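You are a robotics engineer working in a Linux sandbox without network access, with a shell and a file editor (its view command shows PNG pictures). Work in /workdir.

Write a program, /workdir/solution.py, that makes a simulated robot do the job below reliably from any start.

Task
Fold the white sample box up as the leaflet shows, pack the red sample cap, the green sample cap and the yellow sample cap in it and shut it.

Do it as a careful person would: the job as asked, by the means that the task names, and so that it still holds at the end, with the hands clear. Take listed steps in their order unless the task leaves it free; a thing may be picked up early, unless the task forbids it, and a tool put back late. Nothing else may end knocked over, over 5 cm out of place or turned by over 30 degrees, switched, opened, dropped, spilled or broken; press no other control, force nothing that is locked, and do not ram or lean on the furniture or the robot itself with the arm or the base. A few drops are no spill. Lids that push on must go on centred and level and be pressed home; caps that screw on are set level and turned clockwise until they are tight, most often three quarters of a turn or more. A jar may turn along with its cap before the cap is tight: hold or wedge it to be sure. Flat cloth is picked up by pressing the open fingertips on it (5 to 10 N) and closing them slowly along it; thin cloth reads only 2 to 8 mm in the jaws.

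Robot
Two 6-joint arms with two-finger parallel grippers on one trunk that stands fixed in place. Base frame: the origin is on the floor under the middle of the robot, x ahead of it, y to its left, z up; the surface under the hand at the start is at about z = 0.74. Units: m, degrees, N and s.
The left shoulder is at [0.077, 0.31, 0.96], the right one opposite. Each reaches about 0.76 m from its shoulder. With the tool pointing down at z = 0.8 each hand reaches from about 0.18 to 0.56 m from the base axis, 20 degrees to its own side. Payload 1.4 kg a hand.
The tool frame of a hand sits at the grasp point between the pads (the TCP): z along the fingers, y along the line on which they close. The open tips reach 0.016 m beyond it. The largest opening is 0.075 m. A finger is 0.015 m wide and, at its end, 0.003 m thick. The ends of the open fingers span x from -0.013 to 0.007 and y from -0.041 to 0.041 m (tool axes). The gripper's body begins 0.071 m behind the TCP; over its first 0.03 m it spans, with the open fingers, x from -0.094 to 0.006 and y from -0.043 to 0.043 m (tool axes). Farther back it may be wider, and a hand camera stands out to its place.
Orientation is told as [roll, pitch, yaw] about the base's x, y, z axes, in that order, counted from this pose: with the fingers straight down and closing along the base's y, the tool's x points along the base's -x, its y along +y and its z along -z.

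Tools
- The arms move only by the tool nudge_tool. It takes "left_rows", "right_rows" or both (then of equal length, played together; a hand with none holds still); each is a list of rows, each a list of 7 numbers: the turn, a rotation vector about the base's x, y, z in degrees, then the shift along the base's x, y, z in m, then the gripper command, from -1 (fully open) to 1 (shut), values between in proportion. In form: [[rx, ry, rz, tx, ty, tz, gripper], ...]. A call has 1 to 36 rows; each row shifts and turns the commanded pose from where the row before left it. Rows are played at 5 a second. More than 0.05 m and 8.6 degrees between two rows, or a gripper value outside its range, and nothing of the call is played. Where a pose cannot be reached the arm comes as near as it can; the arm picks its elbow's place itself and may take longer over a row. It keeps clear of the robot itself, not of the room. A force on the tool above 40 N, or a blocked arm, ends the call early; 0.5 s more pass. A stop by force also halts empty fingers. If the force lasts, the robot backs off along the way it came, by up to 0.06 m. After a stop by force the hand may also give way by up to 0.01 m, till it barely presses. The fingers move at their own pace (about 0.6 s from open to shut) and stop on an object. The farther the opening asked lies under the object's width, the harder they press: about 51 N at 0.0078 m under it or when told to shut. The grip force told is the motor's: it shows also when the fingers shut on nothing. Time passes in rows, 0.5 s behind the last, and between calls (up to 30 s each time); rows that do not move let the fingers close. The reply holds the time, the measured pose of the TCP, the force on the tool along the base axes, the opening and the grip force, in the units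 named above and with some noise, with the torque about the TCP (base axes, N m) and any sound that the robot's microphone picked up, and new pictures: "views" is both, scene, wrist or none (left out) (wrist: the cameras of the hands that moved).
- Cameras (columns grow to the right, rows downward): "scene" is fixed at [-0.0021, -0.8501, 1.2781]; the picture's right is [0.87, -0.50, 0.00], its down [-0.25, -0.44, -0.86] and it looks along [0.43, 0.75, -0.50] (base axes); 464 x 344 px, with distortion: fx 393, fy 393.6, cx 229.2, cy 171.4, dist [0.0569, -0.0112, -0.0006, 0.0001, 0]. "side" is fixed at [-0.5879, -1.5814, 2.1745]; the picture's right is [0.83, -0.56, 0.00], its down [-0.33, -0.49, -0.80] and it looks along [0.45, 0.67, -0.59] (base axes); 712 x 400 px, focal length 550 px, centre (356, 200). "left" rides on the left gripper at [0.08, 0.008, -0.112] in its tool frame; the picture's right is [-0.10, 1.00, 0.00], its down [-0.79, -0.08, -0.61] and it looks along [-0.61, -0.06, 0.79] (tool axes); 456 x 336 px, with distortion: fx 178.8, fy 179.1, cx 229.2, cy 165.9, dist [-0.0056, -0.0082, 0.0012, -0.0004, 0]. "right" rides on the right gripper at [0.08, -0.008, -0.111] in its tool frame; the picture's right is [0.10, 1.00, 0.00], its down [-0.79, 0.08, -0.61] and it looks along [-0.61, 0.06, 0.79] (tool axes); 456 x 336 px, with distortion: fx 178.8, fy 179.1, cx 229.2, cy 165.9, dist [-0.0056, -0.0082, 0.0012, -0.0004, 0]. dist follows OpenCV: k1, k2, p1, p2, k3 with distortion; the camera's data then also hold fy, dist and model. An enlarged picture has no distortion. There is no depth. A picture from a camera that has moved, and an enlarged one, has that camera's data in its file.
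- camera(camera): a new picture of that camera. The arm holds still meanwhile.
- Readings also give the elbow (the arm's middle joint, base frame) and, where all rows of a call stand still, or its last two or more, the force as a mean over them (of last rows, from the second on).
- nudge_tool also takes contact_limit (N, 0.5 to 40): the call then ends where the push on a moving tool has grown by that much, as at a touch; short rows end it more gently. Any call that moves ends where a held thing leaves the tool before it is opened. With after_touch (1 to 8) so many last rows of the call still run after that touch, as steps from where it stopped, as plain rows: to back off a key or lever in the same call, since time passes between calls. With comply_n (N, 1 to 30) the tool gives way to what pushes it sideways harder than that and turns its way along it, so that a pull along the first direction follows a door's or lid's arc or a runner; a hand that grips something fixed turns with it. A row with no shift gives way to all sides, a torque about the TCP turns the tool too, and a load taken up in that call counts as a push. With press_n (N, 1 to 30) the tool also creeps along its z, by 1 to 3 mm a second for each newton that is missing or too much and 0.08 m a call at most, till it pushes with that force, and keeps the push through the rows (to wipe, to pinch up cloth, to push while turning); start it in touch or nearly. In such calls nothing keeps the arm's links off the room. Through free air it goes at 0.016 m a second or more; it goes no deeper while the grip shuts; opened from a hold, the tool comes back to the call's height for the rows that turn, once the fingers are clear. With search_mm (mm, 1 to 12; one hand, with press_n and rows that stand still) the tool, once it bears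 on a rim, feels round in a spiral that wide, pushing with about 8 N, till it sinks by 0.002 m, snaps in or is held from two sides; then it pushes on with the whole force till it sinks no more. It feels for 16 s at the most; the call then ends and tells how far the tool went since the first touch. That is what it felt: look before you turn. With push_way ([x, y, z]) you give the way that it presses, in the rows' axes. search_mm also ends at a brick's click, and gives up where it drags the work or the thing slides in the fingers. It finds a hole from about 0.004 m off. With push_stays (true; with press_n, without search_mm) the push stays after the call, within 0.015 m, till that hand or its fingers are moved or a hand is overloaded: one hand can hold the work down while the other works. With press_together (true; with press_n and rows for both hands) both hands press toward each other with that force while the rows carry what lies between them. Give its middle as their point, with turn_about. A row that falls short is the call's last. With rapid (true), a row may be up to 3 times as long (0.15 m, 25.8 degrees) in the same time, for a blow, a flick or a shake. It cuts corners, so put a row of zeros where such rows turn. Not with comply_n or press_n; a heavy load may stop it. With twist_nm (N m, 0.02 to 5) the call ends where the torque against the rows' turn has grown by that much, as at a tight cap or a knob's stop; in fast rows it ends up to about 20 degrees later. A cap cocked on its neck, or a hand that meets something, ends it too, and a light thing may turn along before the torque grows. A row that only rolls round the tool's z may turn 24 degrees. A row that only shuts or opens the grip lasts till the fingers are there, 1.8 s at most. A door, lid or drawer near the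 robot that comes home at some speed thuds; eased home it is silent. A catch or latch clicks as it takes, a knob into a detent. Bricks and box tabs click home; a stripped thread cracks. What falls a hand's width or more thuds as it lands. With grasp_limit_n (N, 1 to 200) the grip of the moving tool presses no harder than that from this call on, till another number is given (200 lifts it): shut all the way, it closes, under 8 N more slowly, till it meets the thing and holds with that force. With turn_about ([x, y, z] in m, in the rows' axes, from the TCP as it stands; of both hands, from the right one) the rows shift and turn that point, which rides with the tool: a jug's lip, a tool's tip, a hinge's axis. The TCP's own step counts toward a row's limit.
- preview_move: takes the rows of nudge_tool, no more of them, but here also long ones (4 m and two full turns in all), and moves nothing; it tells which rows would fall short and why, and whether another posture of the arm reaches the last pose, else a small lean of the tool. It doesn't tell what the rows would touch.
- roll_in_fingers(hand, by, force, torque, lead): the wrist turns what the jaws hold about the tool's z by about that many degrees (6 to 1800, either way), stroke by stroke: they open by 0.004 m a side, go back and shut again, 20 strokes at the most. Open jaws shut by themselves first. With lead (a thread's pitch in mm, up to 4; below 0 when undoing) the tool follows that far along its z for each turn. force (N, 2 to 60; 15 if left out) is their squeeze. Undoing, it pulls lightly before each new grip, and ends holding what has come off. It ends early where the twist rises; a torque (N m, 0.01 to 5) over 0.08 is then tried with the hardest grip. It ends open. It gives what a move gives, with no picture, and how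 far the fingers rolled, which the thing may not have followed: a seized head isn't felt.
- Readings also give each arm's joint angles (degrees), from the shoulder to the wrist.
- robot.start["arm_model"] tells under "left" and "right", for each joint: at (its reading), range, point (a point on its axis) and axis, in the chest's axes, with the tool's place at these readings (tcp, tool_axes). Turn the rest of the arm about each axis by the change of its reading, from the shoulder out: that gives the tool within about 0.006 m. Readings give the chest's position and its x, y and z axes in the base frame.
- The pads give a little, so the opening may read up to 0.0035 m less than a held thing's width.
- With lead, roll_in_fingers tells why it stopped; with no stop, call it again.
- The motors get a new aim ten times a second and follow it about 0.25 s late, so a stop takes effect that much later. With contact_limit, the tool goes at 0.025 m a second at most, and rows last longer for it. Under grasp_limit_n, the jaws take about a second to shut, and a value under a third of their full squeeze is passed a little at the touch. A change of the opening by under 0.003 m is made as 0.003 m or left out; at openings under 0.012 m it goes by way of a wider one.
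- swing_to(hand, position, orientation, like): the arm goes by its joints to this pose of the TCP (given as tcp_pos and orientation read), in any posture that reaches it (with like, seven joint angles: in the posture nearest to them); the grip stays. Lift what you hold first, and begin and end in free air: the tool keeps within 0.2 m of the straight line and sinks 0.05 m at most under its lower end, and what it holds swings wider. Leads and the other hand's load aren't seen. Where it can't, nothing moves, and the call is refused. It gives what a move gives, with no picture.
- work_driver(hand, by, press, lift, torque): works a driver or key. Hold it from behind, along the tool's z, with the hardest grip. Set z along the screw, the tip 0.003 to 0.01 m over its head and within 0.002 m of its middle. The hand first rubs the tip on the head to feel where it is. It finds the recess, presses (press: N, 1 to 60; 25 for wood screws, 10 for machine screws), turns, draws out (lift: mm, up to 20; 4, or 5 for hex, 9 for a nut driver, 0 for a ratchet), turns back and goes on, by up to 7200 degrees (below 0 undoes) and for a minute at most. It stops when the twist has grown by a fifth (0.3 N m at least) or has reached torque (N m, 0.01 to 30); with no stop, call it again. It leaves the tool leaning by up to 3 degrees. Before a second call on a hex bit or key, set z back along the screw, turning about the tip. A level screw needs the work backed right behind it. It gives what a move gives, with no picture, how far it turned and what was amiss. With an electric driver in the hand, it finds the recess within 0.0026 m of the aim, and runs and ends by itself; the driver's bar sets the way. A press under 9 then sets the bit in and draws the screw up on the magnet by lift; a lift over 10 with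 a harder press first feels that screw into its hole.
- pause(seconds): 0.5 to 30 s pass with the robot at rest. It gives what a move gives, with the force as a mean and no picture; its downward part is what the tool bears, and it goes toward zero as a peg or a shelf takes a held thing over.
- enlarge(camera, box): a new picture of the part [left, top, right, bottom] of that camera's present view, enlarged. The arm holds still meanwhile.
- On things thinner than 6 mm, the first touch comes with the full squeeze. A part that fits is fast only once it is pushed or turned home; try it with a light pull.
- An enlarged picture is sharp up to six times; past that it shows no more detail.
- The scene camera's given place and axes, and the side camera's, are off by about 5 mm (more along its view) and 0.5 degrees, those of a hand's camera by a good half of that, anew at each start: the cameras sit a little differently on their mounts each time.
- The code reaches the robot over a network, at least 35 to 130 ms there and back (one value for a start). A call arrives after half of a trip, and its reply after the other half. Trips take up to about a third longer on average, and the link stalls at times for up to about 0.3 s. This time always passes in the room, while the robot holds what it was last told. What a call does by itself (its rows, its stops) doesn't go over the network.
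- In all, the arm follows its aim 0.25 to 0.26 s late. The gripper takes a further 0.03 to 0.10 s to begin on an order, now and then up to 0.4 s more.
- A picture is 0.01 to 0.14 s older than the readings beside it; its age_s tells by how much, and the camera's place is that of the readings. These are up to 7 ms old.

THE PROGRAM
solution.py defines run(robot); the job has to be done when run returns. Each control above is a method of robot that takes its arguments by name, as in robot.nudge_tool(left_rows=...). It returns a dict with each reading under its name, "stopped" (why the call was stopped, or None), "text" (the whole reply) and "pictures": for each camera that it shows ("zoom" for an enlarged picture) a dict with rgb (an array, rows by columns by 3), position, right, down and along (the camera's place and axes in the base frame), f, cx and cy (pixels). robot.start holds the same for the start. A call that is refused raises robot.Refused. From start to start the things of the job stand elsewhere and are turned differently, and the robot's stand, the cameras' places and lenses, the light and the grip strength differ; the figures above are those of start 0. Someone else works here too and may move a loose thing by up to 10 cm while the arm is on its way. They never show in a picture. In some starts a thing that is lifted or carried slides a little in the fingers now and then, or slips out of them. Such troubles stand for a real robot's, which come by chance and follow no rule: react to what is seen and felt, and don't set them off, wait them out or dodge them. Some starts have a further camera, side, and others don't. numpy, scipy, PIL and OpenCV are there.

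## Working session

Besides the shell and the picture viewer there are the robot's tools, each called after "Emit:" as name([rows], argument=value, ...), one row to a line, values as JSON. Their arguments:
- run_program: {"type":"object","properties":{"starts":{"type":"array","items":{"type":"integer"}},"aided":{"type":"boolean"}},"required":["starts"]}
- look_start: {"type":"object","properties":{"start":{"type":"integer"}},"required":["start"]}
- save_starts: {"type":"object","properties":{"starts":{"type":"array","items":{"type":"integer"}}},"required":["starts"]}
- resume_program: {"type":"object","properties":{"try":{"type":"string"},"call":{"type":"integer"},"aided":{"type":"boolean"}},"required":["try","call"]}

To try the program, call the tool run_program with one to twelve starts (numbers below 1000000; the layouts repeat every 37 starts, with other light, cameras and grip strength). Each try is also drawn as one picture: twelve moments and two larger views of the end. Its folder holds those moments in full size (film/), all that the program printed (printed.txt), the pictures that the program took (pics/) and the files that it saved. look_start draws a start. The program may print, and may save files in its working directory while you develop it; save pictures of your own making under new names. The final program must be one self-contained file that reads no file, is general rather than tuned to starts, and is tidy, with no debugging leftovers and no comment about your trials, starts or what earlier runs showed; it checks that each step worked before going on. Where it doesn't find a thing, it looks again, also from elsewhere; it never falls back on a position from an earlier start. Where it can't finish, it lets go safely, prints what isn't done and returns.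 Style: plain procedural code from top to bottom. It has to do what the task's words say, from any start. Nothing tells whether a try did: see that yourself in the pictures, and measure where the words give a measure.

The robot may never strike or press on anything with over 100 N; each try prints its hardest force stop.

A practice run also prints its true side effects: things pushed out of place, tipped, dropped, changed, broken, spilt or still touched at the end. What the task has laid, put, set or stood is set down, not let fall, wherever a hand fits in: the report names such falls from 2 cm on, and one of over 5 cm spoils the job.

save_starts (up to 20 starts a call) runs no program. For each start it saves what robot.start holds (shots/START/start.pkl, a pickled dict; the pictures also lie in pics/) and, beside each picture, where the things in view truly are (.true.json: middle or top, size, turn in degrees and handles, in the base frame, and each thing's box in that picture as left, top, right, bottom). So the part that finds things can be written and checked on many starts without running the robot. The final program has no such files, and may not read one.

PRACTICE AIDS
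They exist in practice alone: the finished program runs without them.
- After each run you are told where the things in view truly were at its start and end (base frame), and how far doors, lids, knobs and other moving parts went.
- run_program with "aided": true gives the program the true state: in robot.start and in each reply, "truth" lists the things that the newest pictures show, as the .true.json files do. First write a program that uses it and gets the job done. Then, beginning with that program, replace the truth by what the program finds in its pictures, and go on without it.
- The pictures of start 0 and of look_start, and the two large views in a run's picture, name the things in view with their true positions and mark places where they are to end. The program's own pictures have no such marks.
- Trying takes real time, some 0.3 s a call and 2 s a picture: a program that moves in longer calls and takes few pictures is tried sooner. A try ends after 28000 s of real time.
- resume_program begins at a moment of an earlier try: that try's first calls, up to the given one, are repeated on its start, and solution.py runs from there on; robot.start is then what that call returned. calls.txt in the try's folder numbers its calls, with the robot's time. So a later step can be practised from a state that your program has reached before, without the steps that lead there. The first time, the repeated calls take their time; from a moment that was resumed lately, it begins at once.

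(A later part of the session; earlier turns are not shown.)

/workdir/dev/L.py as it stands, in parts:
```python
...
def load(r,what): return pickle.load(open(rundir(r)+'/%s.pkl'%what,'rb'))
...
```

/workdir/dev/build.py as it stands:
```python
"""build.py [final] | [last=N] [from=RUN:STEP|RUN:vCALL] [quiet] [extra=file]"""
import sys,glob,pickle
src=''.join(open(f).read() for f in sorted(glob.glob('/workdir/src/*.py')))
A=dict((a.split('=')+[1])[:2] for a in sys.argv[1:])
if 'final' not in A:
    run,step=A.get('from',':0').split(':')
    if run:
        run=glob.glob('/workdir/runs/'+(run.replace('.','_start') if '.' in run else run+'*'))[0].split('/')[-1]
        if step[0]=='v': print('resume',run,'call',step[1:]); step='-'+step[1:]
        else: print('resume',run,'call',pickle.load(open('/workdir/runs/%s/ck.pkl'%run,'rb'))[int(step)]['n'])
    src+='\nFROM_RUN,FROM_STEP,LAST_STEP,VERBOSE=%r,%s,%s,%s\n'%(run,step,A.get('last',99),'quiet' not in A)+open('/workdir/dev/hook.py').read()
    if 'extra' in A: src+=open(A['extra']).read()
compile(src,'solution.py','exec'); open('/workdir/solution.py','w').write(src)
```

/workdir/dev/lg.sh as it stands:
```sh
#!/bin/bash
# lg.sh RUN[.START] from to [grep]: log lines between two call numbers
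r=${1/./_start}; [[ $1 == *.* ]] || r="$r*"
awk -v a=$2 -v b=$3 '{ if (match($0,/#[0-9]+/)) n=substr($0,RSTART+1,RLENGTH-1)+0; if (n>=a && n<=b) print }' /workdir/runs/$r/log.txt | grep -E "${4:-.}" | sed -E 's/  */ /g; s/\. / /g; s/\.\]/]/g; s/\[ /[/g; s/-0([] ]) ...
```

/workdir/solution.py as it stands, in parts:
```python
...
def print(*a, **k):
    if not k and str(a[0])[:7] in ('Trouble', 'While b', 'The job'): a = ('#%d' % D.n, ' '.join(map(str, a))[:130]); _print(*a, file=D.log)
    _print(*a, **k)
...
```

Emit:
run_program(starts=[206], aided=true)

```text
start 206: the program ran to its end; ended at 563 s after 387 calls; force stops 0; side effects: none; picture: runs/143_start206/film.png
truly, at the start (base frame, m): white sample box middle [0.387, -0.109, 0.741], turned 157.0 degrees; red sample cap middle [0.366, 0.214, 0.753], turned -6.0 degrees; white sample box inside top [0.386, -0.11, 0.743], turned 157.0 degrees; green sample cap middle [0.536, 0.247, 0.753], turned 112.0 degrees; yellow sample cap middle [0.267, 0.183, 0.753], turned 86.0 degrees; white sample box right side middle [0.283, -0.065, 0.741], turned to 0.0 degrees (shut 90.0, open 0.0); white sample box right back ear middle [0.238, -0.173, 0.741], turned to 0.0 degrees (shut 90.0, open 0.0); white sample box right front ear middle [0.329, 0.043, 0.741], turned to -0.0 degrees (shut 90.0, open 0.0); white sample box back wall middle [0.341, -0.217, 0.741], turned to -0.0 degrees (shut 90.0, open 0.0); white sample box front wall middle [0.432, 0.0, 0.741], turned to -0.0 degrees (shut 90.0, open 0.0); white sample box wall top middle [0.444, 0.026, 0.741], turned to -0.0 degrees (shut 90.0, open 0.0); white sample box inner wall middle [0.455, 0.052, 0.741], turned to 0.0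 degrees (shut 90.0, open 0.0); white sample box right lid wing middle [0.202, -0.283, 0.741], turned to 0.0 degrees (shut 90.0, open 0.0); white sample box left side middle [0.49, -0.152, 0.741], turned to 0.0 degrees (shut 90.0, open 0.0); purple paste jar middle [0.235, 0.395, 0.759], turned -90.0 degrees; white sample box lid middle [0.298, -0.32, 0.741], turned to 0.0 degrees (shut 90.0, open 0.0)
truly, at the end (base frame, m): white sample box middle [0.413, -0.134, 0.742], turned 176.0 degrees; red sample cap middle [0.366, 0.214, 0.753], turned -6.0 degrees; white sample box inside top [0.413, -0.136, 0.743], turned 176.0 degrees; green sample cap middle [0.536, 0.247, 0.753], turned 112.0 degrees; yellow sample cap middle [0.267, 0.183, 0.753], turned 86.0 degrees; white sample box wall top middle [0.419, -0.046, 0.793], turned to 79.3 degrees (shut 90.0, open 0.0); white sample box inner wall middle [0.419, -0.05, 0.769], turned to 99.7 degrees (shut 90.0, open 0.0); white sample box front wall middle [0.42, -0.043, 0.767], turned to 89.6 degrees (shut 90.0, open 0.0); white sample box right front ear middle [0.363, -0.042, 0.767], turned to 89.6 degrees (shut 90.0, open 0.0); white sample box left front ear middle [0.476, -0.05, 0.767], turned to 89.6 degrees (shut 90.0, open 0.0); white sample box left back ear middle [0.464, -0.228, 0.767], turned to 87.0 degrees (shut 90.0, open 0.0); white sample box right back ear middle [0.349, -0.216, 0.767], turned to 93.2 degrees (shut 90.0, open 0.0); white sample box left side middle [0.499, -0.14, 0.767], turned to 90.3 degrees (shut 90.0, open 0.0); white sample box right side middle [0.327, -0.128, 0.767], turned to 90.5 degrees (shut 90.0, open 0.0); white sample box back wall middle [0.405, -0.251, 0.742],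 turned to 0.0 degrees (shut 90.0, open 0.0); white sample box lid middle [0.397, -0.363, 0.742], turned to -0.0 degrees (shut 90.0, open 0.0)
truly, parts that move: white sample box right side turns from 90 (shut) to 0 (open) degrees: 0 at the start, 0 to 160.7 on the way, 90.5 at the end; white sample box right back ear turns from 90 (shut) to 0 (open) degrees: 0 at the start, -77.4 to 172 on the way, 93.2 at the end; white sample box right front ear turns from 90 (shut) to 0 (open) degrees: -0 at the start, -77.4 to 172 on the way, 89.6 at the end; white sample box back wall turns from 90 (shut) to 0 (open) degrees: -0 at the start, -0.1 to 4 on the way, 0 at the end; white sample box front wall turns from 90 (shut) to 0 (open) degrees: -0 at the start, -1.4 to 90.7 on the way, 89.6 at the end; white sample box wall top turns from 90 (shut) to 0 (open) degrees: -0 at the start, -0 to 97.6 on the way, 79.3 at the end; white sample box inner wall turns from 90 (shut) to 0 (open) degrees: 0 at the start, -0.1 to 109.7 on the way, 99.7 at the end; white sample box right lid wing turns from 90 (shut) to 0 (open) degrees: 0 at the start, 0 to 0 on the way, 0 at the end
10@293 x2
calls 387 clock 563.4
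```

```bash
cd /workdir && ls runs/142_start206/pics | grep png | tail -24; cat dev/mont.py; dev/lg.sh 143 335 387
```

```text
353_right.png
359_left.png
375_left.png
378_left.png
394_left.png
397_left.png
403_left.png
408_left.png
414_left.png
419_left.png
422_left.png
428_left.png
433_left.png
439_left.png
442_left.png
451_left.png
454_left.png
464_left.png
467_left.png
476_left.png
479_left.png
489_left.png
492_left.png
501_left.png
import sys
from PIL import Image,ImageDraw
def mont(fs,cols,out='/workdir/pics/m.png',sc=1.0):
    ims=[Image.open(f).convert('RGB') if isinstance(f,str) else Image.fromarray(f) for f in fs]
    w=int(max(i.width for i in ims)*sc); h=int(max(i.height for i in ims)*sc)
    W=Image.new('RGB',(w*cols,h*((len(ims)+cols-1)//cols)))
    for i,im in enumerate(ims):
        im=im.resize((int(im.width*sc),int(im.height*sc)),Image.LANCZOS)
        if isinstance(fs[i],str): ImageDraw.Draw(im).text((3,3),fs[i].split('/')[-1][:-4],fill=(255,255,0))
        W.paste(im,((i%cols)*w,(i//cols)*h))
    W.save(out)
if __name__=='__main__':
    mont(sys.argv[3:],int(sys.argv[1]),sc=float(sys.argv[2]))
#335 SEE l stand_side/look/glance ok 101/0.99 box 398,-130,176 (413,-133,176) rs=91 ls=85 rfe=93 rbe=94 lfe=93 lbe=87 wt=0(4) iw=12(7)
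#335 CAPS
 #336 stand_side l [-121 -71 23] w0 F[1 0 0]
 #337 stand_side l [-103 -73 30] w0 F[-1 1 0]
 #338 stand_side l [-119 -72 66] w0 F[-3 1 -1]
#340 SEE l stand_side/look/glance ok 93/1.00 box 398,-130,176 (412,-133,176) rs=91 ls=89 rfe=93 rbe=94 lfe=93 lbe=87 wt=0(4) iw=12(7)
#340 CAPS
11@326 a side is upright x1: box 398,-130,176 (412,-133,176) rs=91 ls=89 rfe=93 rbe=94 lfe=93 lbe=87 wt=0(4) iw=12(7)
==== step 12 call 340 the front wall is up
 #341 raise_front/travel l [0 -175 75] w61 F[0 1 -1]
#343 SEE l raise_front/look/glance ok 239/0.97 box 397,-131,176 (412,-134,176) rs=91 ls=89 rfe=93 rbe=94 lfe=94 lbe=87 wt=0(4) iw=12(7)
#343 CAPS green [518 248][536 247]
 #344 raise_front/settle l [-1 -173 14] w61 F[0 0 0] r [-2 31 -2] w0 F[1 0 15]
 lag l [1.6 -2.2 -4 ] aim [0 -205 4]
 #345 raise_front/settle l [1 -175 9] w61 F[1 -1 0] r [-2 31 -2] w0 F[0 -1 15]
 lag l [-0.7 0.1 0.9] aim [0 -205 4]
 #346 raise_front l [-1 -164 12] w61 F[0 -5 2] r [-1 29 -2] w0 F[0 2 14]
 #347 raise_front l [-2 -145 52] w61 F[0 -2 0] r [-2 31 -2] w0 F[0 2 15]
 lag l [2.3 -2.2 3.2] aim [0 -177 48]
 #348 raise_front l [-2 -105 91] w61 F[0 -2 -1] r [-2 32 -2] w0 F[0 0 14]
 lag l [2.3 -1.1 -7.3] aim [0 -136 78]
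 #349 raise_front l [1 -49 89] w61 F[2 -3 2] r [-2 31 -2] w0 F[0 0 13]
 lag l [-0.5 -4.6 -2.3] aim [0 -83 80]
 #350 raise_front l [0 -161 118] w61 F[1 0 0] r [-2 32 -2] w0 F[1 0 16]
#352 SEE l inspect/look/glance ok 298/0.93 box 398,-130,176 (412,-134,176) rs=91 ls=89 rfe=93 rbe=94 lfe=94 lbe=87 fw=42 wt=2(7) iw=14(10)
#352 CAPS green [519 249][536 247]
12@340 the front wall is up x1: box 398,-130,176 (412,-134,176) rs=91 ls=89 rfe=93 rbe=94 lfe=94 lbe=87 fw=42 wt=2(7) iw=14(10)
==== step 13 call 352 the tabs are locked
 #353 lock_front/roll_front/travel l [-1 -164 108] w0 F[0 0 0]
#355 SEE l roll_front/look/glance ok 241/0.90 box 398,-130,176 (412,-134,176) rs=91 ls=89 rfe=93 rbe=94 lfe=94 lbe=87 fw=42 wt=2(7) iw=14(10)
#355 CAPS green [519 250][536 247]
 #356 lock_front/roll_front l [-1 -179 42] w0 F[0 -1 0] r [-1 32 -2] w0 F[0 -2 13]
 #357 lock_front/roll_front/settle l [-1 -140 21] w0 F[1 -1 0] r [-1 31 -2] w0 F[0 -3 14]
 lag l [0.9 0.5 -2.7] aim [0 -140 18]
 #358 lock_front/roll_front/trace l [-3 -121 28] w0 F[-1 -1 0] r [-1 31 -2] w0 F[0 0 14]
 lag l [2.7 0.2 -1.3] aim [0 -121 27]
 #359 lock_front/roll_front/trace l [-3 -109 36] w0 F[1 -2 -2] r [0 29 -2] w0 F[0 0 14]
 lag l [2.9 -5.4 -2.3] aim [0 -113 33]
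 #360 lock_front/roll_front/trace l [-2 -104 38] w0 F[0 -1 0] r [-1 30 -2] w0 F[0 2 15]
 lag l [1.7 -1.1 -0.1] aim [0 -104 38]
 #361 lock_front/roll_front/trace l [0 -97 39] w0 F[0 -3 0] r [-1 31 -2] w0 F[-1 2 16]
 lag l [0.4 0.6 0.7] aim [0 -96 40]
 #362 lock_front/roll_front/trace l [2 -96 50] w19 F[-1 -1 0] r [-1 31 -2] w0 F[0 2 14]
 lag l [-2.1 -3.4 -6.9] aim [0 -95 52]
 #363 lock_front/roll_front/trace l [3 -95 54] w34 F[0 -2 0] r [-1 31 -2] w0 F[-1 0 16]
 lag l [-3.1 1.3 -1.5] aim [0 -86 68]
 #364 lock_front/roll_front/trace l [2 -91 57] w50 F[0 -3 0] r [-1 31 -2] w0 F[0 1 15]
 lag l [-1.4 3.2 2.5] aim [0 -76 82]
 #365 lock_front/roll_front/trace l [2 -87 54] w56 F[1 -4 2] r [-1 31 -2] w0 F[-1 1 15]
 lag l [-1.3 4.5 9.3] aim [0 -68 87]
 #366 lock_front/roll_front/trace l [2 -82 49] w59 F[1 -5 2] r [-1 31 -2] w0 F[1 1 16]
 lag l [-1.1 4.3 9.2] aim [0 -60 81]
 #367 lock_front/roll_front/trace l [1 -74 50] w56 F[0 -3 2] r [-1 31 -2] w0 F[1 1 15]
 lag l [-0.6 -1.5 1.7] aim [0 -55 72]
 #368 lock_front/roll_front/trace l [0 -70 48] w53 F[0 -2 3] r [-1 31 -2] w0 F[0 2 15]
 lag l [-0.5 -4.1 -2.3] aim [0 -52 62]
 #369 lock_front/roll_front/trace l [0 -69 47] w50 F[0 -1 3] r [-1 31 -2] w0 F[0 1 16]
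 lag l [0.1 -4.3 -6.3] aim [0 -51 53]
 #370 lock_front/roll_front/trace l [-1 -67 43] w46 F[1 -2 3] r [-1 31 -2] w0 F[0 1 15]
 lag l [0.6 -6.5 -6.7] aim [0 -52 44]
 #371 lock_front/roll_front l [-2 -70 32] w43 F[1 -1 4] r [-1 32 -2] w0 F[-1 0 14]
 #372 lock_front/roll_front l [-4 -73 25] w40 F[0 0 3] r [-1 32 -2] w0 F[0 -1 16]
 #373 lock_front/roll_front l [-2 -76 13] w40 F[0 0 4] r [-1 32 -2] w0 F[0 0 15]
 #374 lock_front/work_tabs l [-1 -87 14] w9 F[-1 -1 -1]
 #375 lock_front/work_tabs l [-1 -87 18] w10 F[2 -6 2]
 #376 lock_front/work_tabs l [-2 -88 14] w11 F[-2 4 4]
#377 HEARD lock_front/work_tabs click, click
 #377 lock_front/work_tabs l [-1 -85 24] w10 F[2 -6 2]
 #378 lock_front/work_tabs l [-2 -88 13] w9 F[-1 3 3]
 #379 lock_front/work_tabs l [-1 -86 16] w20 F[0 -1 0]
 #380 lock_front l [-1 -85 26] w32 F[1 -1 0]
 #381 lock_front l [0 -86 95] w32 F[0 0 0] r [-1 32 -2] w0 F[0 0 15]
#383 SEE l inspect/look/glance ok 196/0.84 box 399,-132,176 (413,-134,176) rs=90 ls=91 rfe=90 rbe=94 lfe=90 lbe=87 fw=89 wt=82 iw=97(100)
#383 CAPS green [520 248][536 247]
13@352 the tabs are locked x1: box 399,-132,176 (413,-134,176) rs=90 ls=91 rfe=90 rbe=94 lfe=90 lbe=87 fw=89 wt=82 iw=97(100)
 #384 back_off l [-1 -84 97] w32 F[1 0 0]
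 #385 back_off l [-1 -84 97] w32 F[1 0 0]
 #386 back_off r [-2 28 3] w0 F[1 0 1]
 #387 back_off r [-2 28 95] w0 F[1 -1 0]
calls 387 clock 563.4
```

```bash
cd /workdir/runs/142_start206/pics && python3 /workdir/dev/mont.py 3 1 433_left.png 439_left.png 442_left.png 451_left.png 454_left.png 464_left.png 467_left.png 476_left.png 501_left.png
```

```text
(no output)
```

View /workdir/pics/m.png

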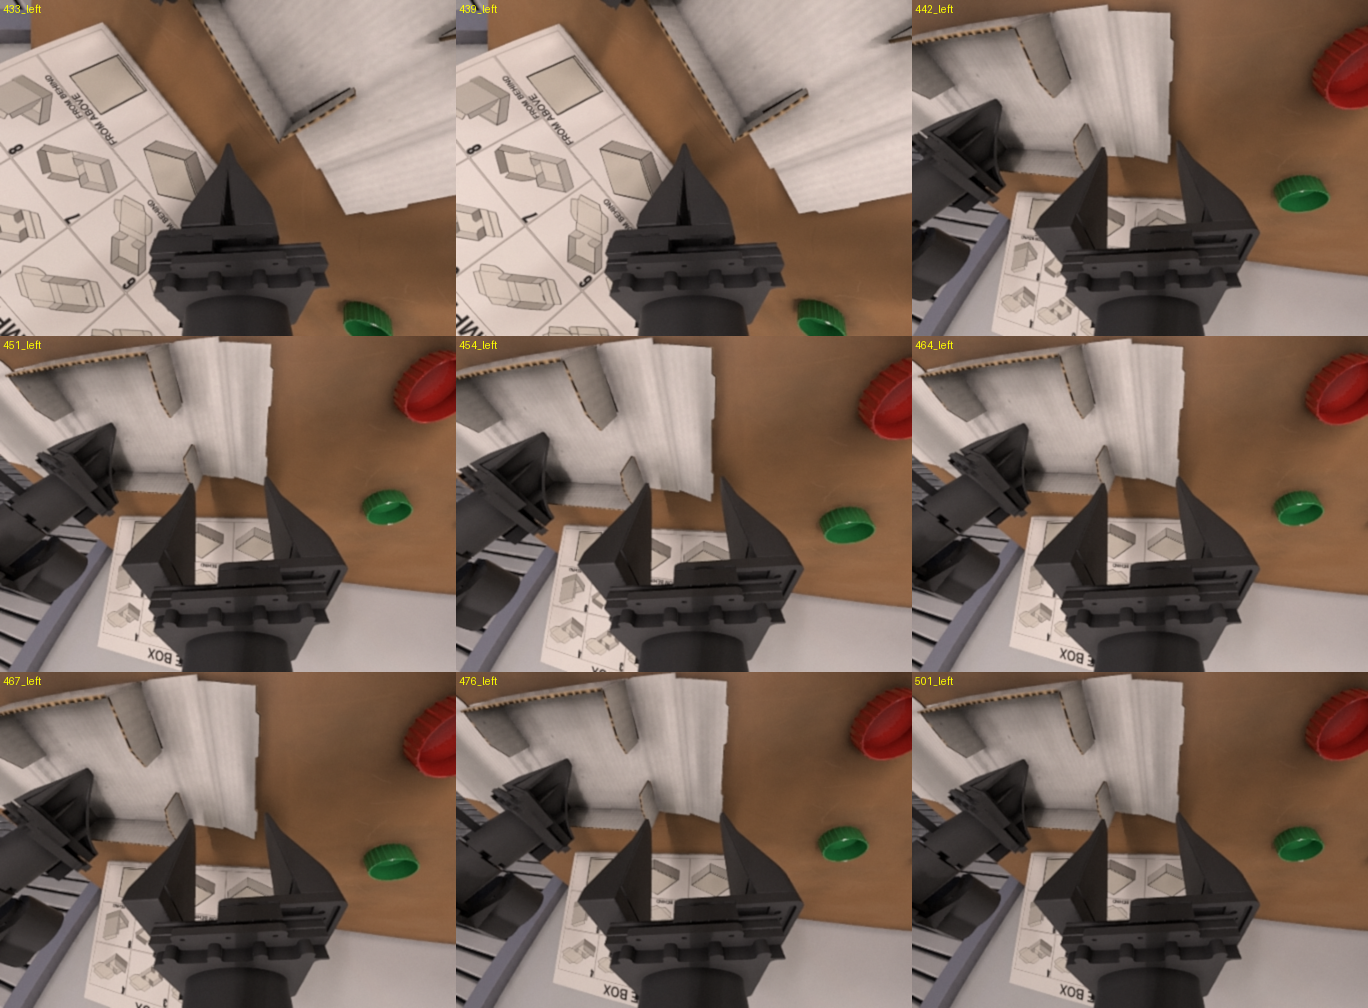

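```bash
cd /workdir && cat > dev/probe206.py <<'E'
import numpy as np
from PIL import Image
def show(r):
    T=r['truth'] if isinstance(r['truth'],list) else r['truth']['things']
    print([(t['name'].replace('white sample box',''), np.round(np.array(t['centre'])*1000).tolist(), t.get('now')) for t in T if any(k in t['name'] for k in ('front wall','inner','wall top')) or t['name']=='white sample box'])
    for h in ('left','right'): print(h, r[h+'_tcp_pos'], r[h+'_orientation'], r[h+'_contact_force'], r[h+'_gripper_width'])
def run(robot):
    r=robot.camera(camera='left'); Image.fromarray(r['pictures']['left']['rgb']).save('p_left.png')
    show(dict(robot.start, **r))
    r=robot.enlarge(camera='scene', box=[170,100,300,200]); Image.fromarray(r['pictures']['zoom']['rgb']).save('p_zoom.png')
    r=robot.enlarge(camera='left', box=[160,80,340,220]); Image.fromarray(r['pictures']['zoom']['rgb']).save('p_zoom2.png')
E
cp dev/probe206.py solution.py
```

```text
(no output)
```

Emit:
resume_program(try="142_start206", call=400, aided=true)

```text
start 206: the program ran to its end; ended at 599 s after 3 calls; force stops 0; side effects: sample carton is still touched; sample carton inner is still touched; picture: runs/144_start206/film.png
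truly, at the start (base frame, m): white sample box middle [0.387, -0.109, 0.741], turned 157.0 degrees; red sample cap middle [0.366, 0.214, 0.753], turned -6.0 degrees; white sample box inside top [0.386, -0.11, 0.743], turned 157.0 degrees; green sample cap middle [0.536, 0.247, 0.753], turned 112.0 degrees; yellow sample cap middle [0.267, 0.183, 0.753], turned 86.0 degrees; white sample box right side middle [0.283, -0.065, 0.741], turned to 0.0 degrees (shut 90.0, open 0.0); white sample box right back ear middle [0.238, -0.173, 0.741], turned to 0.0 degrees (shut 90.0, open 0.0); white sample box right front ear middle [0.329, 0.043, 0.741], turned to -0.0 degrees (shut 90.0, open 0.0); white sample box back wall middle [0.341, -0.217, 0.741], turned to -0.0 degrees (shut 90.0, open 0.0); white sample box front wall middle [0.432, 0.0, 0.741], turned to -0.0 degrees (shut 90.0, open 0.0); white sample box wall top middle [0.444, 0.026, 0.741], turned to -0.0 degrees (shut 90.0, open 0.0); white sample box inner wall middle [0.455, 0.052, 0.741], turned to 0.0 degrees (shut 90.0, open 0.0); white sample box right lid wing middle [0.202, -0.283, 0.741], turned to 0.0 degrees (shut 90.0, open 0.0); white sample box left side middle [0.49, -0.152, 0.741], turned to 0.0 degrees (shut 90.0, open 0.0); purple paste jar middle [0.235, 0.395, 0.759], turned -90.0 degrees; white sample box lid middle [0.298, -0.32, 0.741], turned to 0.0 degrees (shut 90.0, open 0.0)
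truly, at the end (base frame, m): white sample box middle [0.399, -0.134, 0.741], turned 179.0 degrees; red sample cap middle [0.366, 0.214, 0.753], turned -6.0 degrees; white sample box inside top [0.399, -0.136, 0.743], turned 179.0 degrees; green sample cap middle [0.536, 0.247, 0.753], turned 112.0 degrees; yellow sample cap middle [0.267, 0.183, 0.753], turned 86.0 degrees; white sample box inner wall middle [0.402, 0.039, 0.75], turned to 12.7 degrees (shut 90.0, open 0.0); white sample box wall top middle [0.401, 0.012, 0.742], turned to 4.8 degrees (shut 90.0, open 0.0); white sample box front wall middle [0.401, -0.017, 0.741], turned to -0.0 degrees (shut 90.0, open 0.0); white sample box right back ear middle [0.339, -0.22, 0.767], turned to 93.3 degrees (shut 90.0, open 0.0); white sample box left back ear middle [0.455, -0.222, 0.767], turned to 93.8 degrees (shut 90.0, open 0.0); white sample box back wall middle [0.397, -0.252, 0.741], turned to 0.0 degrees (shut 90.0, open 0.0); white sample box right side middle [0.312, -0.133, 0.767], turned to 90.0 degrees (shut 90.0, open 0.0); white sample box left side middle [0.485, -0.136, 0.767], turned to 89.7 degrees (shut 90.0, open 0.0); white sample box right front ear middle [0.343, -0.047, 0.767], turned to 93.5 degrees (shut 90.0, open 0.0); white sample box left front ear middle [0.458, -0.049, 0.767], turned to 92.8 degrees (shut 90.0, open 0.0); white sample box lid middle [0.394, -0.364, 0.741], turned to -0.0 degrees (shut 90.0, open 0.0)
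truly, parts that move: white sample box right side turns from 90 (shut) to 0 (open) degrees: 0 at the start, 0 to 160.6 on the way, 90 at the end; white sample box right back ear turns from 90 (shut) to 0 (open) degrees: 0 at the start, -77.1 to 172 on the way, 93.3 at the end; white sample box right front ear turns from 90 (shut) to 0 (open) degrees: -0 at the start, -77.1 to 172 on the way, 93.5 at the end; white sample box back wall turns from 90 (shut) to 0 (open) degrees: -0 at the start, -7.6 to 0.1 on the way, 0 at the end; white sample box front wall turns from 90 (shut) to 0 (open) degrees: -0 at the start, -1.3 to 1.7 on the way, -0 at the end; white sample box wall top turns from 90 (shut) to 0 (open) degrees: -0 at the start, -0 to 13.6 on the way, 4.8 at the end; white sample box inner wall turns from 90 (shut) to 0 (open) degrees: 0 at the start, 0 to 36 on the way, 12.7 at the end; white sample box right lid wing turns from 90 (shut) to 0 (open) degrees: 0 at the start, 0 to 0 on the way, 0 at the end
[('', [399.0, -134.0, 741.0], None), (' inner wall', [402.0, 39.0, 750.0], 12.7), (' wall top', [401.0, 12.0, 742.0], 4.8), (' front wall', [401.0, -17.0, 741.0], -0.0)]
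left [0.3988, 0.022, 0.7743] [-15.7, -12.4, -0.4] [0.7, 2.4, 0.6] 0.0607
right [0.3958, -0.1678, 0.7569] [21.8, -3.0, -2.5] [-0.5, -2.6, 14.7] 0.0
```

Emit:
resume_program(try="142_start206", call=401, aided=true)

```text
start 206: the program ran to its end; ended at 600 s after 3 calls; force stops 0; side effects: sample carton is still touched; sample carton inner is still touched; picture: runs/145_start206/film.png
truly, at the start (base frame, m): white sample box middle [0.387, -0.109, 0.741], turned 157.0 degrees; red sample cap middle [0.366, 0.214, 0.753], turned -6.0 degrees; white sample box inside top [0.386, -0.11, 0.743], turned 157.0 degrees; green sample cap middle [0.536, 0.247, 0.753], turned 112.0 degrees; yellow sample cap middle [0.267, 0.183, 0.753], turned 86.0 degrees; white sample box right side middle [0.283, -0.065, 0.741], turned to 0.0 degrees (shut 90.0, open 0.0); white sample box right back ear middle [0.238, -0.173, 0.741], turned to 0.0 degrees (shut 90.0, open 0.0); white sample box right front ear middle [0.329, 0.043, 0.741], turned to -0.0 degrees (shut 90.0, open 0.0); white sample box back wall middle [0.341, -0.217, 0.741], turned to -0.0 degrees (shut 90.0, open 0.0); white sample box front wall middle [0.432, 0.0, 0.741], turned to -0.0 degrees (shut 90.0, open 0.0); white sample box wall top middle [0.444, 0.026, 0.741], turned to -0.0 degrees (shut 90.0, open 0.0); white sample box inner wall middle [0.455, 0.052, 0.741], turned to 0.0 degrees (shut 90.0, open 0.0); white sample box right lid wing middle [0.202, -0.283, 0.741], turned to 0.0 degrees (shut 90.0, open 0.0); white sample box left side middle [0.49, -0.152, 0.741], turned to 0.0 degrees (shut 90.0, open 0.0); purple paste jar middle [0.235, 0.395, 0.759],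 turned -90.0 degrees; white sample box lid middle [0.298, -0.32, 0.741], turned to 0.0 degrees (shut 90.0, open 0.0)
truly, at the end (base frame, m): white sample box middle [0.399, -0.134, 0.741], turned 179.0 degrees; red sample cap middle [0.366, 0.214, 0.753], turned -6.0 degrees; white sample box inside top [0.399, -0.136, 0.743], turned 179.0 degrees; green sample cap middle [0.536, 0.247, 0.753], turned 112.0 degrees; yellow sample cap middle [0.267, 0.183, 0.753], turned 86.0 degrees; white sample box inner wall middle [0.402, 0.027, 0.776], turned to 27.1 degrees (shut 90.0, open 0.0); white sample box wall top middle [0.401, 0.01, 0.754], turned to 16.0 degrees (shut 90.0, open 0.0); white sample box front wall middle [0.401, -0.018, 0.747], turned to 11.9 degrees (shut 90.0, open 0.0); white sample box right back ear middle [0.339, -0.22, 0.767], turned to 93.3 degrees (shut 90.0, open 0.0); white sample box left back ear middle [0.455, -0.222, 0.767], turned to 93.8 degrees (shut 90.0, open 0.0); white sample box back wall middle [0.397, -0.252, 0.741], turned to 0.0 degrees (shut 90.0, open 0.0); white sample box right side middle [0.312, -0.133, 0.767], turned to 90.0 degrees (shut 90.0, open 0.0); white sample box right front ear middle [0.343, -0.047, 0.767], turned to 93.5 degrees (shut 90.0, open 0.0); white sample box left front ear middle [0.458, -0.049, 0.767], turned to 92.8 degrees (shut 90.0, open 0.0); white sample box left side middle [0.485, -0.136, 0.767], turned to 89.7 degrees (shut 90.0, open 0.0); white sample box lid middle [0.394, -0.364, 0.741], turned to -0.0 degrees (shut 90.0, open 0.0)
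truly, parts that move: white sample box right side turns from 90 (shut) to 0 (open) degrees: 0 at the start, 0 to 90 on the way, 90 at the end; white sample box right back ear turns from 90 (shut) to 0 (open) degrees: 0 at the start, 0 to 93.3 on the way, 93.3 at the end; white sample box right front ear turns from 90 (shut) to 0 (open) degrees: -0 at the start, -0 to 93.5 on the way, 93.5 at the end; white sample box back wall turns from 90 (shut) to 0 (open) degrees: -0 at the start, -0 to -0 on the way, 0 at the end; white sample box front wall turns from 90 (shut) to 0 (open) degrees: -0 at the start, -0 to 11.9 on the way, 11.9 at the end; white sample box wall top turns from 90 (shut) to 0 (open) degrees: -0 at the start, -0 to 16 on the way, 16 at the end; white sample box inner wall turns from 90 (shut) to 0 (open) degrees: 0 at the start, 0 to 27.1 on the way, 27.1 at the end; white sample box right lid wing turns from 90 (shut) to 0 (open) degrees: 0 at the start, 0 to 0 on the way, 0 at the end
[('', [399.0, -134.0, 741.0], None), (' inner wall', [402.0, 27.0, 776.0], 27.1), (' wall top', [401.0, 10.0, 754.0], 16.0), (' front wall', [401.0, -18.0, 747.0], 11.9)]
left [0.3983, 0.0027, 0.814] [-16.0, -12.2, -0.3] [0.2, 1.9, -0.4] 0.0607
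right [0.3957, -0.1677, 0.7568] [21.8, -3.0, -2.5] [-0.4, -3.0, 16.1] 0.0
```

```bash
cd /workdir && python3 dev/build.py final; ls -d runs/14[45]*; python3 dev/mont.py 3 0.9 runs/144*/p_*.png runs/145*/p_*.png
```

```text
runs/144_start206
runs/145_start206
```

View /workdir/pics/m.png

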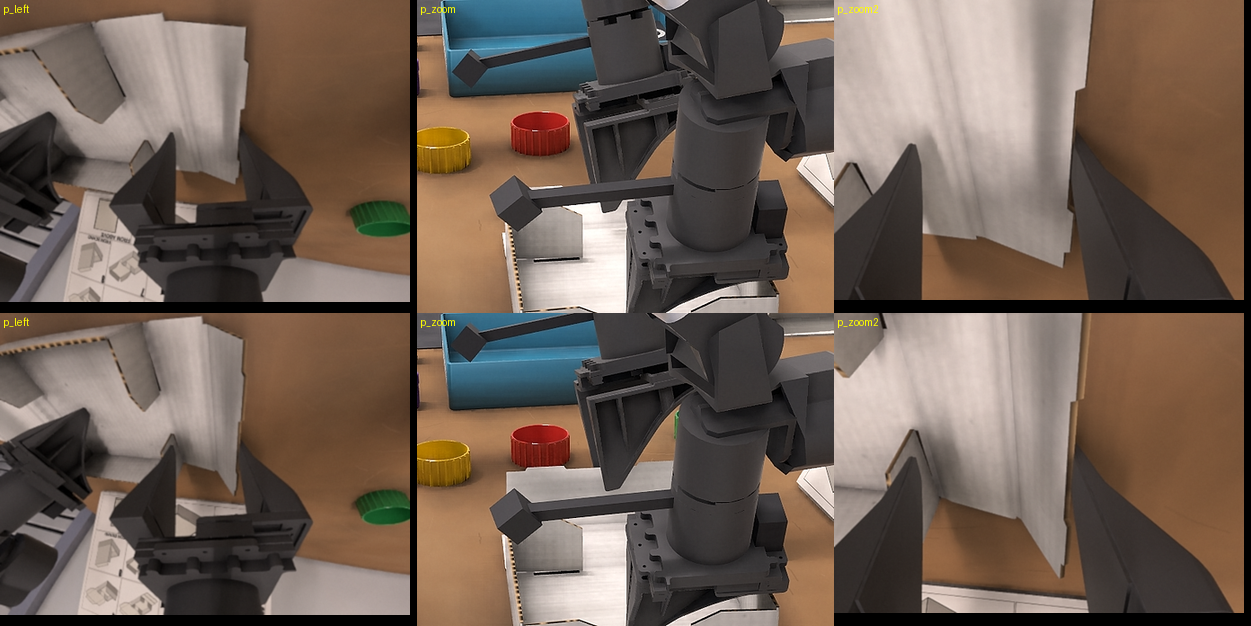

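```bash
cd /workdir && python3 - <<'E'
import pickle,numpy as np
R=pickle.load(open('runs/143_start206/rows.pkl','rb'))
for r in R[343:350]:
    print(r[0],r[2],r[4]['left_tcp_pos'],r[4]['left_orientation'],r[4]['left_contact_force'],r[5][:4].round(1))
E
for d in runs/13[5-9]_* runs/14[01]_*; do [ -f $d/log.txt ] && grep -h "the front wall is up x" $d/log.txt | sed -E "s/.*up (x[0-9]).*(fw=.*)/$(basename $d) \1 \2/"; done | column -c 200
```

```text
344 raise_front/settle [0.4222, 0.0341, 0.7754] [-14.3, -12.8, -3.6] [0.2, -0.3, 0.1] [ 397.1 -131.   176.3  742.2]
345 raise_front/settle [0.4204, 0.0362, 0.7702] [-13.8, -12.1, -3.6] [-0.7, 0.6, -0.2] [ 397.1 -131.   176.3  742.2]
346 raise_front [0.4211, 0.0245, 0.7729] [-15.2, -12.3, -3.3] [0.3, 4.7, 1.5] [ 397.1 -131.   176.3  742.2]
347 raise_front [0.42, 0.0087, 0.8133] [-14.8, -12.3, -3.4] [-0.2, 2.1, -0.4] [ 396.4 -128.7  176.3  742.2]
348 raise_front [0.4159, -0.0322, 0.8543] [-14.8, -13.1, -3.2] [0.0, 2.1, -0.7] [ 396.4 -128.6  176.3  742.2]
349 raise_front [0.4078, -0.0891, 0.8535] [-15.7, -11.9, -3.4] [-2.0, 3.6, 1.6] [ 396.5 -129.1  176.3  742.2]
350 raise_front [0.4193, 0.0254, 0.8799] [-13.7, -12.0, -3.4] [-0.5, 0.5, -0.5] [ 396.5 -129.1  176.3  742.2]bash: column: command not found
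```

```bash
cd /workdir && cat src/a_base.py | sed -n 1,182p
```

```text
"""Fold the mailer box as its leaflet shows, pack the three sample caps and shut the lid.

Lengths are in mm, angles in degrees and forces in N. The box frame has its origin under the middle of the box's
floor, y toward the lid and z up. The hand cameras fit a hinged model of the card to each picture; that gives the
box's place, its fold angles and the errors of the arms' readings. The arms are soft, so a wanted force is made by
commanding the pose that the joints' springs need for it.
"""
import re
from collections import namedtuple
from types import SimpleNamespace

import cv2
import numpy as np
from numpy.linalg import inv, norm
from scipy.spatial.transform import Rotation

HANDS = ('left', 'right')
X, Y, Z = np.eye(3)
TIP = 16 * Z
TABLE_Z = 740
POINTING_DOWN = np.diag([-1., 1, -1])
JOINTS = [0, 1, 3, 4, 5, 6]
STIFFNESS = np.array([80, 80, 80, 10, 10, 10]) * 1000.
MOST_LEAN = 54
CAP_RADIUS, CAP_HEIGHT = 29, 26
COLOURS = ('red', 'green', 'yellow')

S = SimpleNamespace()


class Mishap(Exception):
    """A move went wrong; the step can be tried again."""


class Failed(Exception):
    """The job can't be finished."""


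# ---------------------------------------------------------------- geometry

def rot(v):
    return Rotation.from_rotvec(np.radians(np.asarray(v, float))).as_matrix()


def rotvec(R):
    return np.degrees(Rotation.from_matrix(R[:3, :3]).as_rotvec())


def frame(R=np.eye(3), p=(0, 0, 0)):
    T = np.eye(4)
    T[:3, :3], T[:3, 3] = R, p
    return T


def twist(x):
    return frame(rot(x[3:6]), x[:3])


def turn_about(point, v):
    R = rot(v)
    return frame(R, point - R @ point)


def flat_frame(x, y, yaw, z=TABLE_Z):
    return frame(rot(yaw * Z), (x, y, z))


def apply(T, P):
    return np.asarray(P, float) @ T[:3, :3].T + T[:3, 3]


def vec(x=0, y=0, z=0):
    return np.array([x, y, z], float)


def unit(v):
    return v / np.maximum(norm(v, axis=-1, keepdims=True), 1e-9)


def cos_sin(a):
    return np.cos(np.radians(a)), np.sin(np.radians(a))


def wrap(a):
    return (a + 180) % 360 - 180


def other(h):
    return 'left' if h == 'right' else 'right'


# ---------------------------------------------------------------- the arms and their errors

def read_pose(h):
    R = Rotation.from_euler('xyz', S.reading[h + '_orientation'], degrees=True).as_matrix()
    return frame(R @ POINTING_DOWN, np.array(S.reading[h + '_tcp_pos']) * 1000)


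def read_joints(h):
    return np.array(S.reading[h + '_joint angles'])[JOINTS]


def opening(h):
    return S.reading[h + '_gripper_width'] * 1000


def nearest_rotation(A):
    U, _, V = np.linalg.svd(A)
    return U @ V


def arm_model(start, h):
    m = start['arm_model'][h]
    chest = frame(nearest_rotation(np.array(start['chest axes']).T), np.array(start['chest position']) * 1000)
    tool = chest @ frame(nearest_rotation(np.array(m['tool_axes']).T), np.array(m['tcp']) * 1000)
    return SimpleNamespace(at=np.array(m['at'])[JOINTS], range=np.array(m['range'])[JOINTS], tool=tool,
                           points=apply(chest, np.array(m['point'])[JOINTS] * 1000),
                           axes=unit(np.array(m['axis'])[JOINTS] @ chest[:3, :3].T))


def forward(h, q):
    """The tool's pose, and a point and the axis of each joint."""
    m = S.arm[h]
    T, points, axes = np.eye(4), np.zeros((6, 3)), np.zeros((6, 3))
    for i, R in enumerate(rot(m.axes * (q - m.at)[:, None])):
        points[i], axes[i] = apply(T, m.points[i]), T[:3, :3] @ m.axes[i]
        T = T @ frame(R, m.points[i] - R @ m.points[i])
    return T @ m.tool, points, axes


def inverse(h, T):
    """Joint angles for a pose, and by how much they miss it."""
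    m = S.arm[h]
    d = T[:3, 3] - m.points[0]
    q = np.array([np.degrees(np.arctan2(d[1], d[0])) * m.axes[0, 2], 45, 85, 40, 90, 0])
    for _ in range(50):
        now, points, axes = forward(h, q)
        e = np.r_[T[:3, 3] - now[:3, 3], 200 * np.radians(rotvec(T @ inv(now)))]
        if norm(e) < 0.05:
            break
        J = np.c_[np.cross(axes, now[:3, 3] - points), 200 * axes].T
        dq = np.degrees(np.linalg.solve(J.T @ J + 10 * np.eye(6), J.T @ e))
        q = np.clip(q + dq * min(1, 20 / np.abs(dq).max()), *m.range.T)
    return q, norm(e)


# The estimate holds the box's x, y, yaw and z, and for each arm: joint offsets, joint scale errors, the error of
# its base, and what is left over at the hand in its present posture.
ARM_PART = {'left': slice(4, 28), 'right': slice(28, 52)}
ARM_SPREAD = np.array([1, 1, 1.5, 2, 2, 3] + [0.5] * 6 + [2.5, 2.5, 2.5, 0.4, 1, 0.3] + [1.2] * 3 + [0.4] * 3)


def box_frame(x=None):
    return flat_frame(*(S.estimate if x is None else x)[:4])


def true_pose(h, T, q, x=None):
    e = (S.estimate if x is None else x)[ARM_PART[h]]
    base = frame(p=S.arm[h].points[0])
    return (base @ twist(e[12:18]) @ inv(base) @ forward(h, q + e[:6] + e[6:12] * np.radians(q))[0]
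            @ inv(forward(h, q)[0]) @ T @ twist(e[18:]))


def hand_in_box(h):
    return inv(box_frame()) @ true_pose(h, read_pose(h), read_joints(h))


def where(h, at=TIP):
    return apply(hand_in_box(h), at)


def hand_parts(w):
    """Convex parts of a hand in its tool frame: the fingers, then the body."""
    tip = [(7, 0, 16), (-6, 0, 16), (7, 3, 16), (-6, 3, 16)]
    middle = [(7, 0, -12), (7, 8, -12), (-32, 0, -12), (-32, 8, -12)]
    root = [(7, 0, -64), (7, 29, -64), (-96, 0, -55), (-96, 12, -55)]
    fingers = [(np.array(p, float) + w / 2 * Y) * [1, s, 1] for p in (tip + middle, middle + root) for s in (1, -1)]
    return fingers + [np.array([(x, y, z) for x in (8, -96) for y in (-46, 46) for z in (-60, -150)], float)]


CAMERA_BODY = np.array([(x, y, z) for x in (68, 110) for y in (-24, 24) for z in (-102, -140)], float)
```

```bash
cd /workdir && for d in runs/1[23][0-9]_* runs/14[01]_*; do [ -f $d/log.txt ] && grep -h "the front wall is up x" $d/log.txt | sed -E "s/.*up (x[0-9]).*(fw=[^ ]*).*/$(basename $d | sed s/_start/./):\1,\2/"; done | tr '\n' ' '
```

```text
12@544 the front wall is up x5: box 381,-129,181 (395,-116,183) rs=90 ls=91 rfe=94 rbe=94 lfe=94 lbe=88 wt=1 iw=13 126.29:x1,fw=41 126.30:x1,fw=42 126.31:x1,fw=41 126.32:x1,fw=43 126.34:x1,fw=42 126.35:x1,fw=42 128.2:x1,fw=42 128.20:x1,fw=43 128.23:x1,fw=41 128.27:x1,fw=43 128.28:x1,fw=42 128.34:x1,fw=41 128.5:x1,fw=41 128.9:x1,fw=43 138.101:x1,fw=43 138.102:x1,fw=35 138.107:x1,fw=43 138.108:x1,fw=42 138.110:x1,fw=44 138.77:x1,fw=43 138.84:x2,fw=41 138.86:x1,fw=42 138.88:x1,fw=42 138.91:x1,fw=36(33) 138.95:x1,fw=43 138.96:x1,fw=40 139.112:x1,fw=41 139.113:x1,fw=43 139.115:x1,fw=35 139.117:x1,fw=42 139.118:x1,fw=43 139.120:x1,fw=40 139.122:x1,fw=42 139.126:x1,fw=40 139.130:x1,fw=43 139.131:x1,fw=39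 139.134:x1,fw=40 140.117:x1,fw=41 140.136:x1,fw=43 140.140:x1,fw=42 140.141:x1,fw=42 140.142:x1,fw=43 140.143:x1,fw=39 140.146:x1,fw=43 140.18:x1,fw=41 140.20:x1,fw=40 140.4:x1,fw=43 140.6:x1,fw=41 140.7:x1,fw=35 
```

```bash
cd /workdir && sed -n 1,110p src/c_see.py; grep -n "def caps_in_the_way" -A28 src/d_table.py; grep -n "def look\b\|def look(" -A45 src/c_see.py
```

```text
# ---------------------------------------------------------------- the card

def panel(parent, corners, folds, cuts=()):
    """A convex panel of the flat card; its first edge is its hinge. `cuts` are further edges: start, end, outward."""
    V = np.array(corners, float)
    E = np.roll(V, -1, 0) - V
    N = unit(E[:, ::-1] * [1, -1])
    N *= np.sign(((V - V.mean(0)) * N).sum(1))[:, None]
    edges = [(V[i], E[i], N[i], i in folds) for i in range(len(V))]
    edges += [(np.array(a), np.subtract(b, a), n, False) for a, b, n in cuts]
    rim = []
    for start, e, n, fold in edges:
        k = max(1, int(norm(e) / 5))
        rim += [(*(start + e * (j + 0.5) / k), *n, fold) for j in range(k)]
    return SimpleNamespace(parent=parent, corners=V, normals=N, offsets=(V * N).sum(1), rim=np.array(rim),
                           axis=np.cross(vec(*-N[0]), Z), hinge=vec(*V[0], 1.5))


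def band(parent, half, y0, y1, folds, end=None, cuts=()):
    return panel(parent, [(-half, y0), (half, y0), (end or half, y1), (-(end or half), y1)], folds, cuts)


def card_model():
    slots = [((x, -84.5 + 2.4 * s), (x + 36, -84.5 + 2.4 * s), (0, -s)) for x in (-65.5, 29.5) for s in (1, -1)]
    tabs = [((x, -200), (x + 34, -200), (0, -1)) for x in (-64, 30)]
    card = {'floor': band(None, 86.4, -91.6, 91.6, (0, 1, 2, 3), cuts=slots),
            'front': band('floor', 88, -91.6, -142.6, (0, 2)),
            'top': band('front', 83.5, -142.6, -149.6, (0, 2)),
            'inner': band('top', 83.5, -149.6, -197, (0,), 82, tabs),
            'back': band('floor', 87, 91.6, 142.6, (0, 2)),
            'lid': band('back', 82, 142.6, 316, (0, 1, 2, 3)),
            'flap': band('lid', 77, 316, 359, (0,), 66)}
    inner = card['inner']
    inner.rim = inner.rim[(inner.rim[:, 1] != -197) | (np.abs(np.abs(inner.rim[:, 0]) - 47) > 19)]
    for s in (1, -1):
        def ear(t, end):
            corners = [(89.7, 88.2), (136.1, 88.2), (136.1, 127), (126, end), (89.7, end)]
            return panel(('side', s), np.multiply(corners, (s, t)), (0,))
        wing = [(82, 146), (82, 309), (125.5, 292), (125.5, 196.5), (116, 175), (103, 159), (93, 151.5)]
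        side = [(86.4, -88.2), (86.4, 88.2), (138, 88.2), (138, -88.2)]
        card['side', s] = panel('floor', np.multiply(side, (s, 1)), (0, 1, 3))
        card['ear', s, -1], card['ear', s, 1] = ear(-1, 147), ear(1, 145.5)
        card['wing', s] = panel('lid', np.multiply(wing, (s, 1)), (0,))
    return card


CARD = card_model()
PANELS = list(CARD)
HINGES = PANELS[1:]


def carried_by(name):
    """The panel and all that hang on it."""
    return [name] + [k for n in HINGES if CARD[n].parent == name for k in carried_by(n)]


def panel_frames(angles):
    F = {'floor': np.eye(4)}
    for n in HINGES:
        F[n] = F[CARD[n].parent] @ turn_about(CARD[n].hinge, CARD[n].axis * angles[n])
    return F


def card_corners(angles):
    F = panel_frames(angles)
    return [apply(F[n], np.c_[p.corners, np.full(len(p.corners), 1.5)]) for n, p in CARD.items()]


def first_hit(F, eye, P, own, grow):
    """How far along the rays from the eye to P (1 at P) another panel is met."""
    nearest = np.full(len(P), np.inf)
    for j, (n, p) in enumerate(CARD.items()):
        e, D = apply(inv(F[n]), eye), (P - eye) @ F[n][:3, :3]
        t = (1.5 - e[2]) / np.where(np.abs(D[:, 2]) < 1e-6, 1e-6, D[:, 2])
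        inside = ((e[:2] + t[:, None] * D[:, :2]) @ p.normals.T < p.offsets + grow).all(1)
        nearest = np.where(inside & (t > 0) & (own != j), np.minimum(nearest, t), nearest)
    return nearest


def outline(view, C, angles, leave_out=()):
    """Points at which a camera at C sees white card end against the table or a cut edge. Undersides are too dark."""
    F, eye, rows = panel_frames(angles), C[:3, 3], []
    for j, (n, p) in enumerate(CARD.items()):
        e, k = apply(inv(F[n]), eye), len(p.rim)
        up = np.sign(e[2] - 1.5)
        if n not in leave_out and up * F[n][2, 2] > -0.4:
            P, N = np.c_[p.rim[:, :2], np.full(k, 1.5 + 1.5 * up)], np.c_[p.rim[:, 2:4], np.zeros(k)]
            out = unit(np.cross(np.cross(N, Z), e - P))
            out *= np.sign(np.einsum('ni,ni->n', out, N - 0.05 * up * Z))[:, None]
            rows.append(np.c_[apply(F[n], P), apply(F[n], P - 3 * up * Z), out @ F[n][:3, :3].T, np.full(k, j),
                              p.rim[:, 4], -3 * up * out[:, 2], 45 * (out * N).sum(1)])
    A = np.vstack(rows)
    Q = apply(inv(C), A[:, :3])
    A = A[(Q[:, 2] > 20) & (np.abs(Q[:, :2]).max(1) < 1.6 * Q[:, 2]) & (sample(view.hidden, project(view, Q), 1) < 0.01)]
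    P, back, out, (own, fold, cut_width, face_width) = A[:, :3], A[:, 3:6], A[:, 6:9], A[:, 9:].T
    far = norm(P - eye, axis=1)
    pixel = far / view.f
    aside = 3 * out * pixel[:, None]
    seen = first_hit(F, eye, P, own, 1) > 1 - 2.5 / far
    cut = (fold == 0) & (cut_width > 1.2 * pixel) & (first_hit(F, eye, (P + 2 * back) / 3, own, 0.3) > 1 - 1 / far)
    white = (face_width > 3 * pixel) | np.isfinite(first_hit(F, eye, P - aside, own, -1))
    first = seen & white & (cut | np.isinf(first_hit(F, eye, P + aside, own, 1)))
    behind = first_hit(F, eye, back + aside, own, -1)
    second = seen & cut & np.isfinite(behind) & (behind > 1 + 8 / far)
    ok = np.r_[np.flatnonzero(first), np.flatnonzero(second)]
    P, out = np.vstack([P[first], back[second]]), np.vstack([out[first], -out[second]])
    Q = apply(inv(C), P)
    U = project(view, Q)
    D = np.stack([(project(view, Q + 0.01 * r) - U) / 0.01 for r in C[:3, :3]], -1)
    across = unit(np.einsum('nij,nj->ni', D, np.cross(out, P - eye))[:, ::-1] * [1, -1])
370:def caps_in_the_way():
371-    room = needed_room()
372-    return [colour for colour, middle in S.caps.items() if value_at(room, middle) > 0.5]
373-
374-
375-def put_aside(colour):
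376-    def place():
377-        gap = np.minimum(obstacles(colour)[0], GRID[..., 0] - S.edge) - CAP_RADIUS
378-        far = from_shoulder('left', GRID)
379-        cost = (0.1 * norm(GRID - S.caps[colour], axis=-1) - np.minimum(gap, 35) + 10 * np.maximum(12 - gap, 0)
380-                + 0.5 * np.maximum(far - 480, 0) + np.maximum(270 - far, 0) + 1000 * (grown(needed_room(), 12) | ~S.bare))
381-        if cost.min() > 200:
382-            raise Failed('there is no room to put the %s cap aside' % colour)
383-        return GRID[np.unravel_index(cost.argmin(), cost.shape)], 0
384-
385-    if not move_cap(colour, place, LEANS + FAR_LEANS):
386-        raise Mishap('the %s cap is out of reach' % colour)
430:def look(h, all_folds=False):
431-    """Look at the box, from higher up and from the sides if need be, and come back."""
432-    start, here = S.sent[h], Aim(where(h), hand_in_box(h)[:3, :3], S.sent[h][1])
433-    for d in (vec(), vec(0, 0, 40), vec(45, 0, 55), vec(-45, 0, 55)):
434-        if d.any():
435-            a = shifted(here, d)._replace(R=eased(h, shifted(here, d), most=18))
436-            if not in_reach(h, a):
437-                continue
438-            move(h, a, step=30, wait=1)
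439-        if glance(h) and not (all_folds and S.unknown):
440-            if d.any() and not all_folds:
441-                play({h: [start]}, wait=1)
442-            return
443-    raise Mishap('the %s camera does not see the box and its folds' % h)
444-
445-
446-def inspect(h):
447-    look(h, all_folds=True)
448-
449-
450-def colour_mask(view, colour):
451-    R, G, B = view.rgb.transpose(2, 0, 1)
452-    mask = {'red': (R > 40) & (R - G > 0.42 * R) & (np.abs(G - B) < 0.26 * (R - B)),
453-            'green': (G > 25) & (G - R > 0.15 * G) & (G - B > 0.2 * G),
454-            'yellow': (R > 50) & (G - B > 0.46 * R) & (G > 0.66 * R) & (G < 1.1 * R)}[colour]
455-    return cv2.morphologyEx((mask & (view.hidden == 0)).astype(np.uint8), cv2.MORPH_CLOSE, np.ones((3, 3), np.uint8))
456-
457-
458-def fit_cap(eye, rays, f):
459-    """A cap's middle from the rays that graze it, and how much of it is seen. Its size helps to tell how far it is.
460-
461-    The cap's outer wall takes on the table's colour, so an outline that falls short there counts for little.
462-    """
463-    def ends(z):
464-        return [(eye + rays * (z + up - eye[2]) / rays[:, 2:])[:, :2] for up in (1, CAP_HEIGHT)]
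465-
466-    P = vec(*np.vstack(ends(S.estimate[3])).mean(0), S.estimate[3])
467-    for scale in (20, 20, 12, 8, 5, 3, 2, 2, 2, 2):
468-        (low, high), pixel, drop = ends(P[2]), norm(P - eye) / f, eye[2] - P[2]
469-        t = np.clip(((P[:2] - low) * (high - low)).sum(1) / (((high - low) ** 2).sum(1) + 1e-6), 0, 1)
470-        d = low + t[:, None] * (high - low) - P[:2]
471-        r, n = norm(d, axis=1) - CAP_RADIUS + pixel, unit(d)
472-        wall_missed = (t < 0.9) & (r < -pixel)
473-        w = np.where(wall_missed, 0.03, 1) / (1 + (r / scale) ** 2) ** 2
474-        J = np.c_[n, np.full(len(n), CAP_RADIUS / drop)]
475-        prior = vec(0.5, 0.5, (w.sum() + 1) * (0.075 * scale * pixel) ** 2)
```

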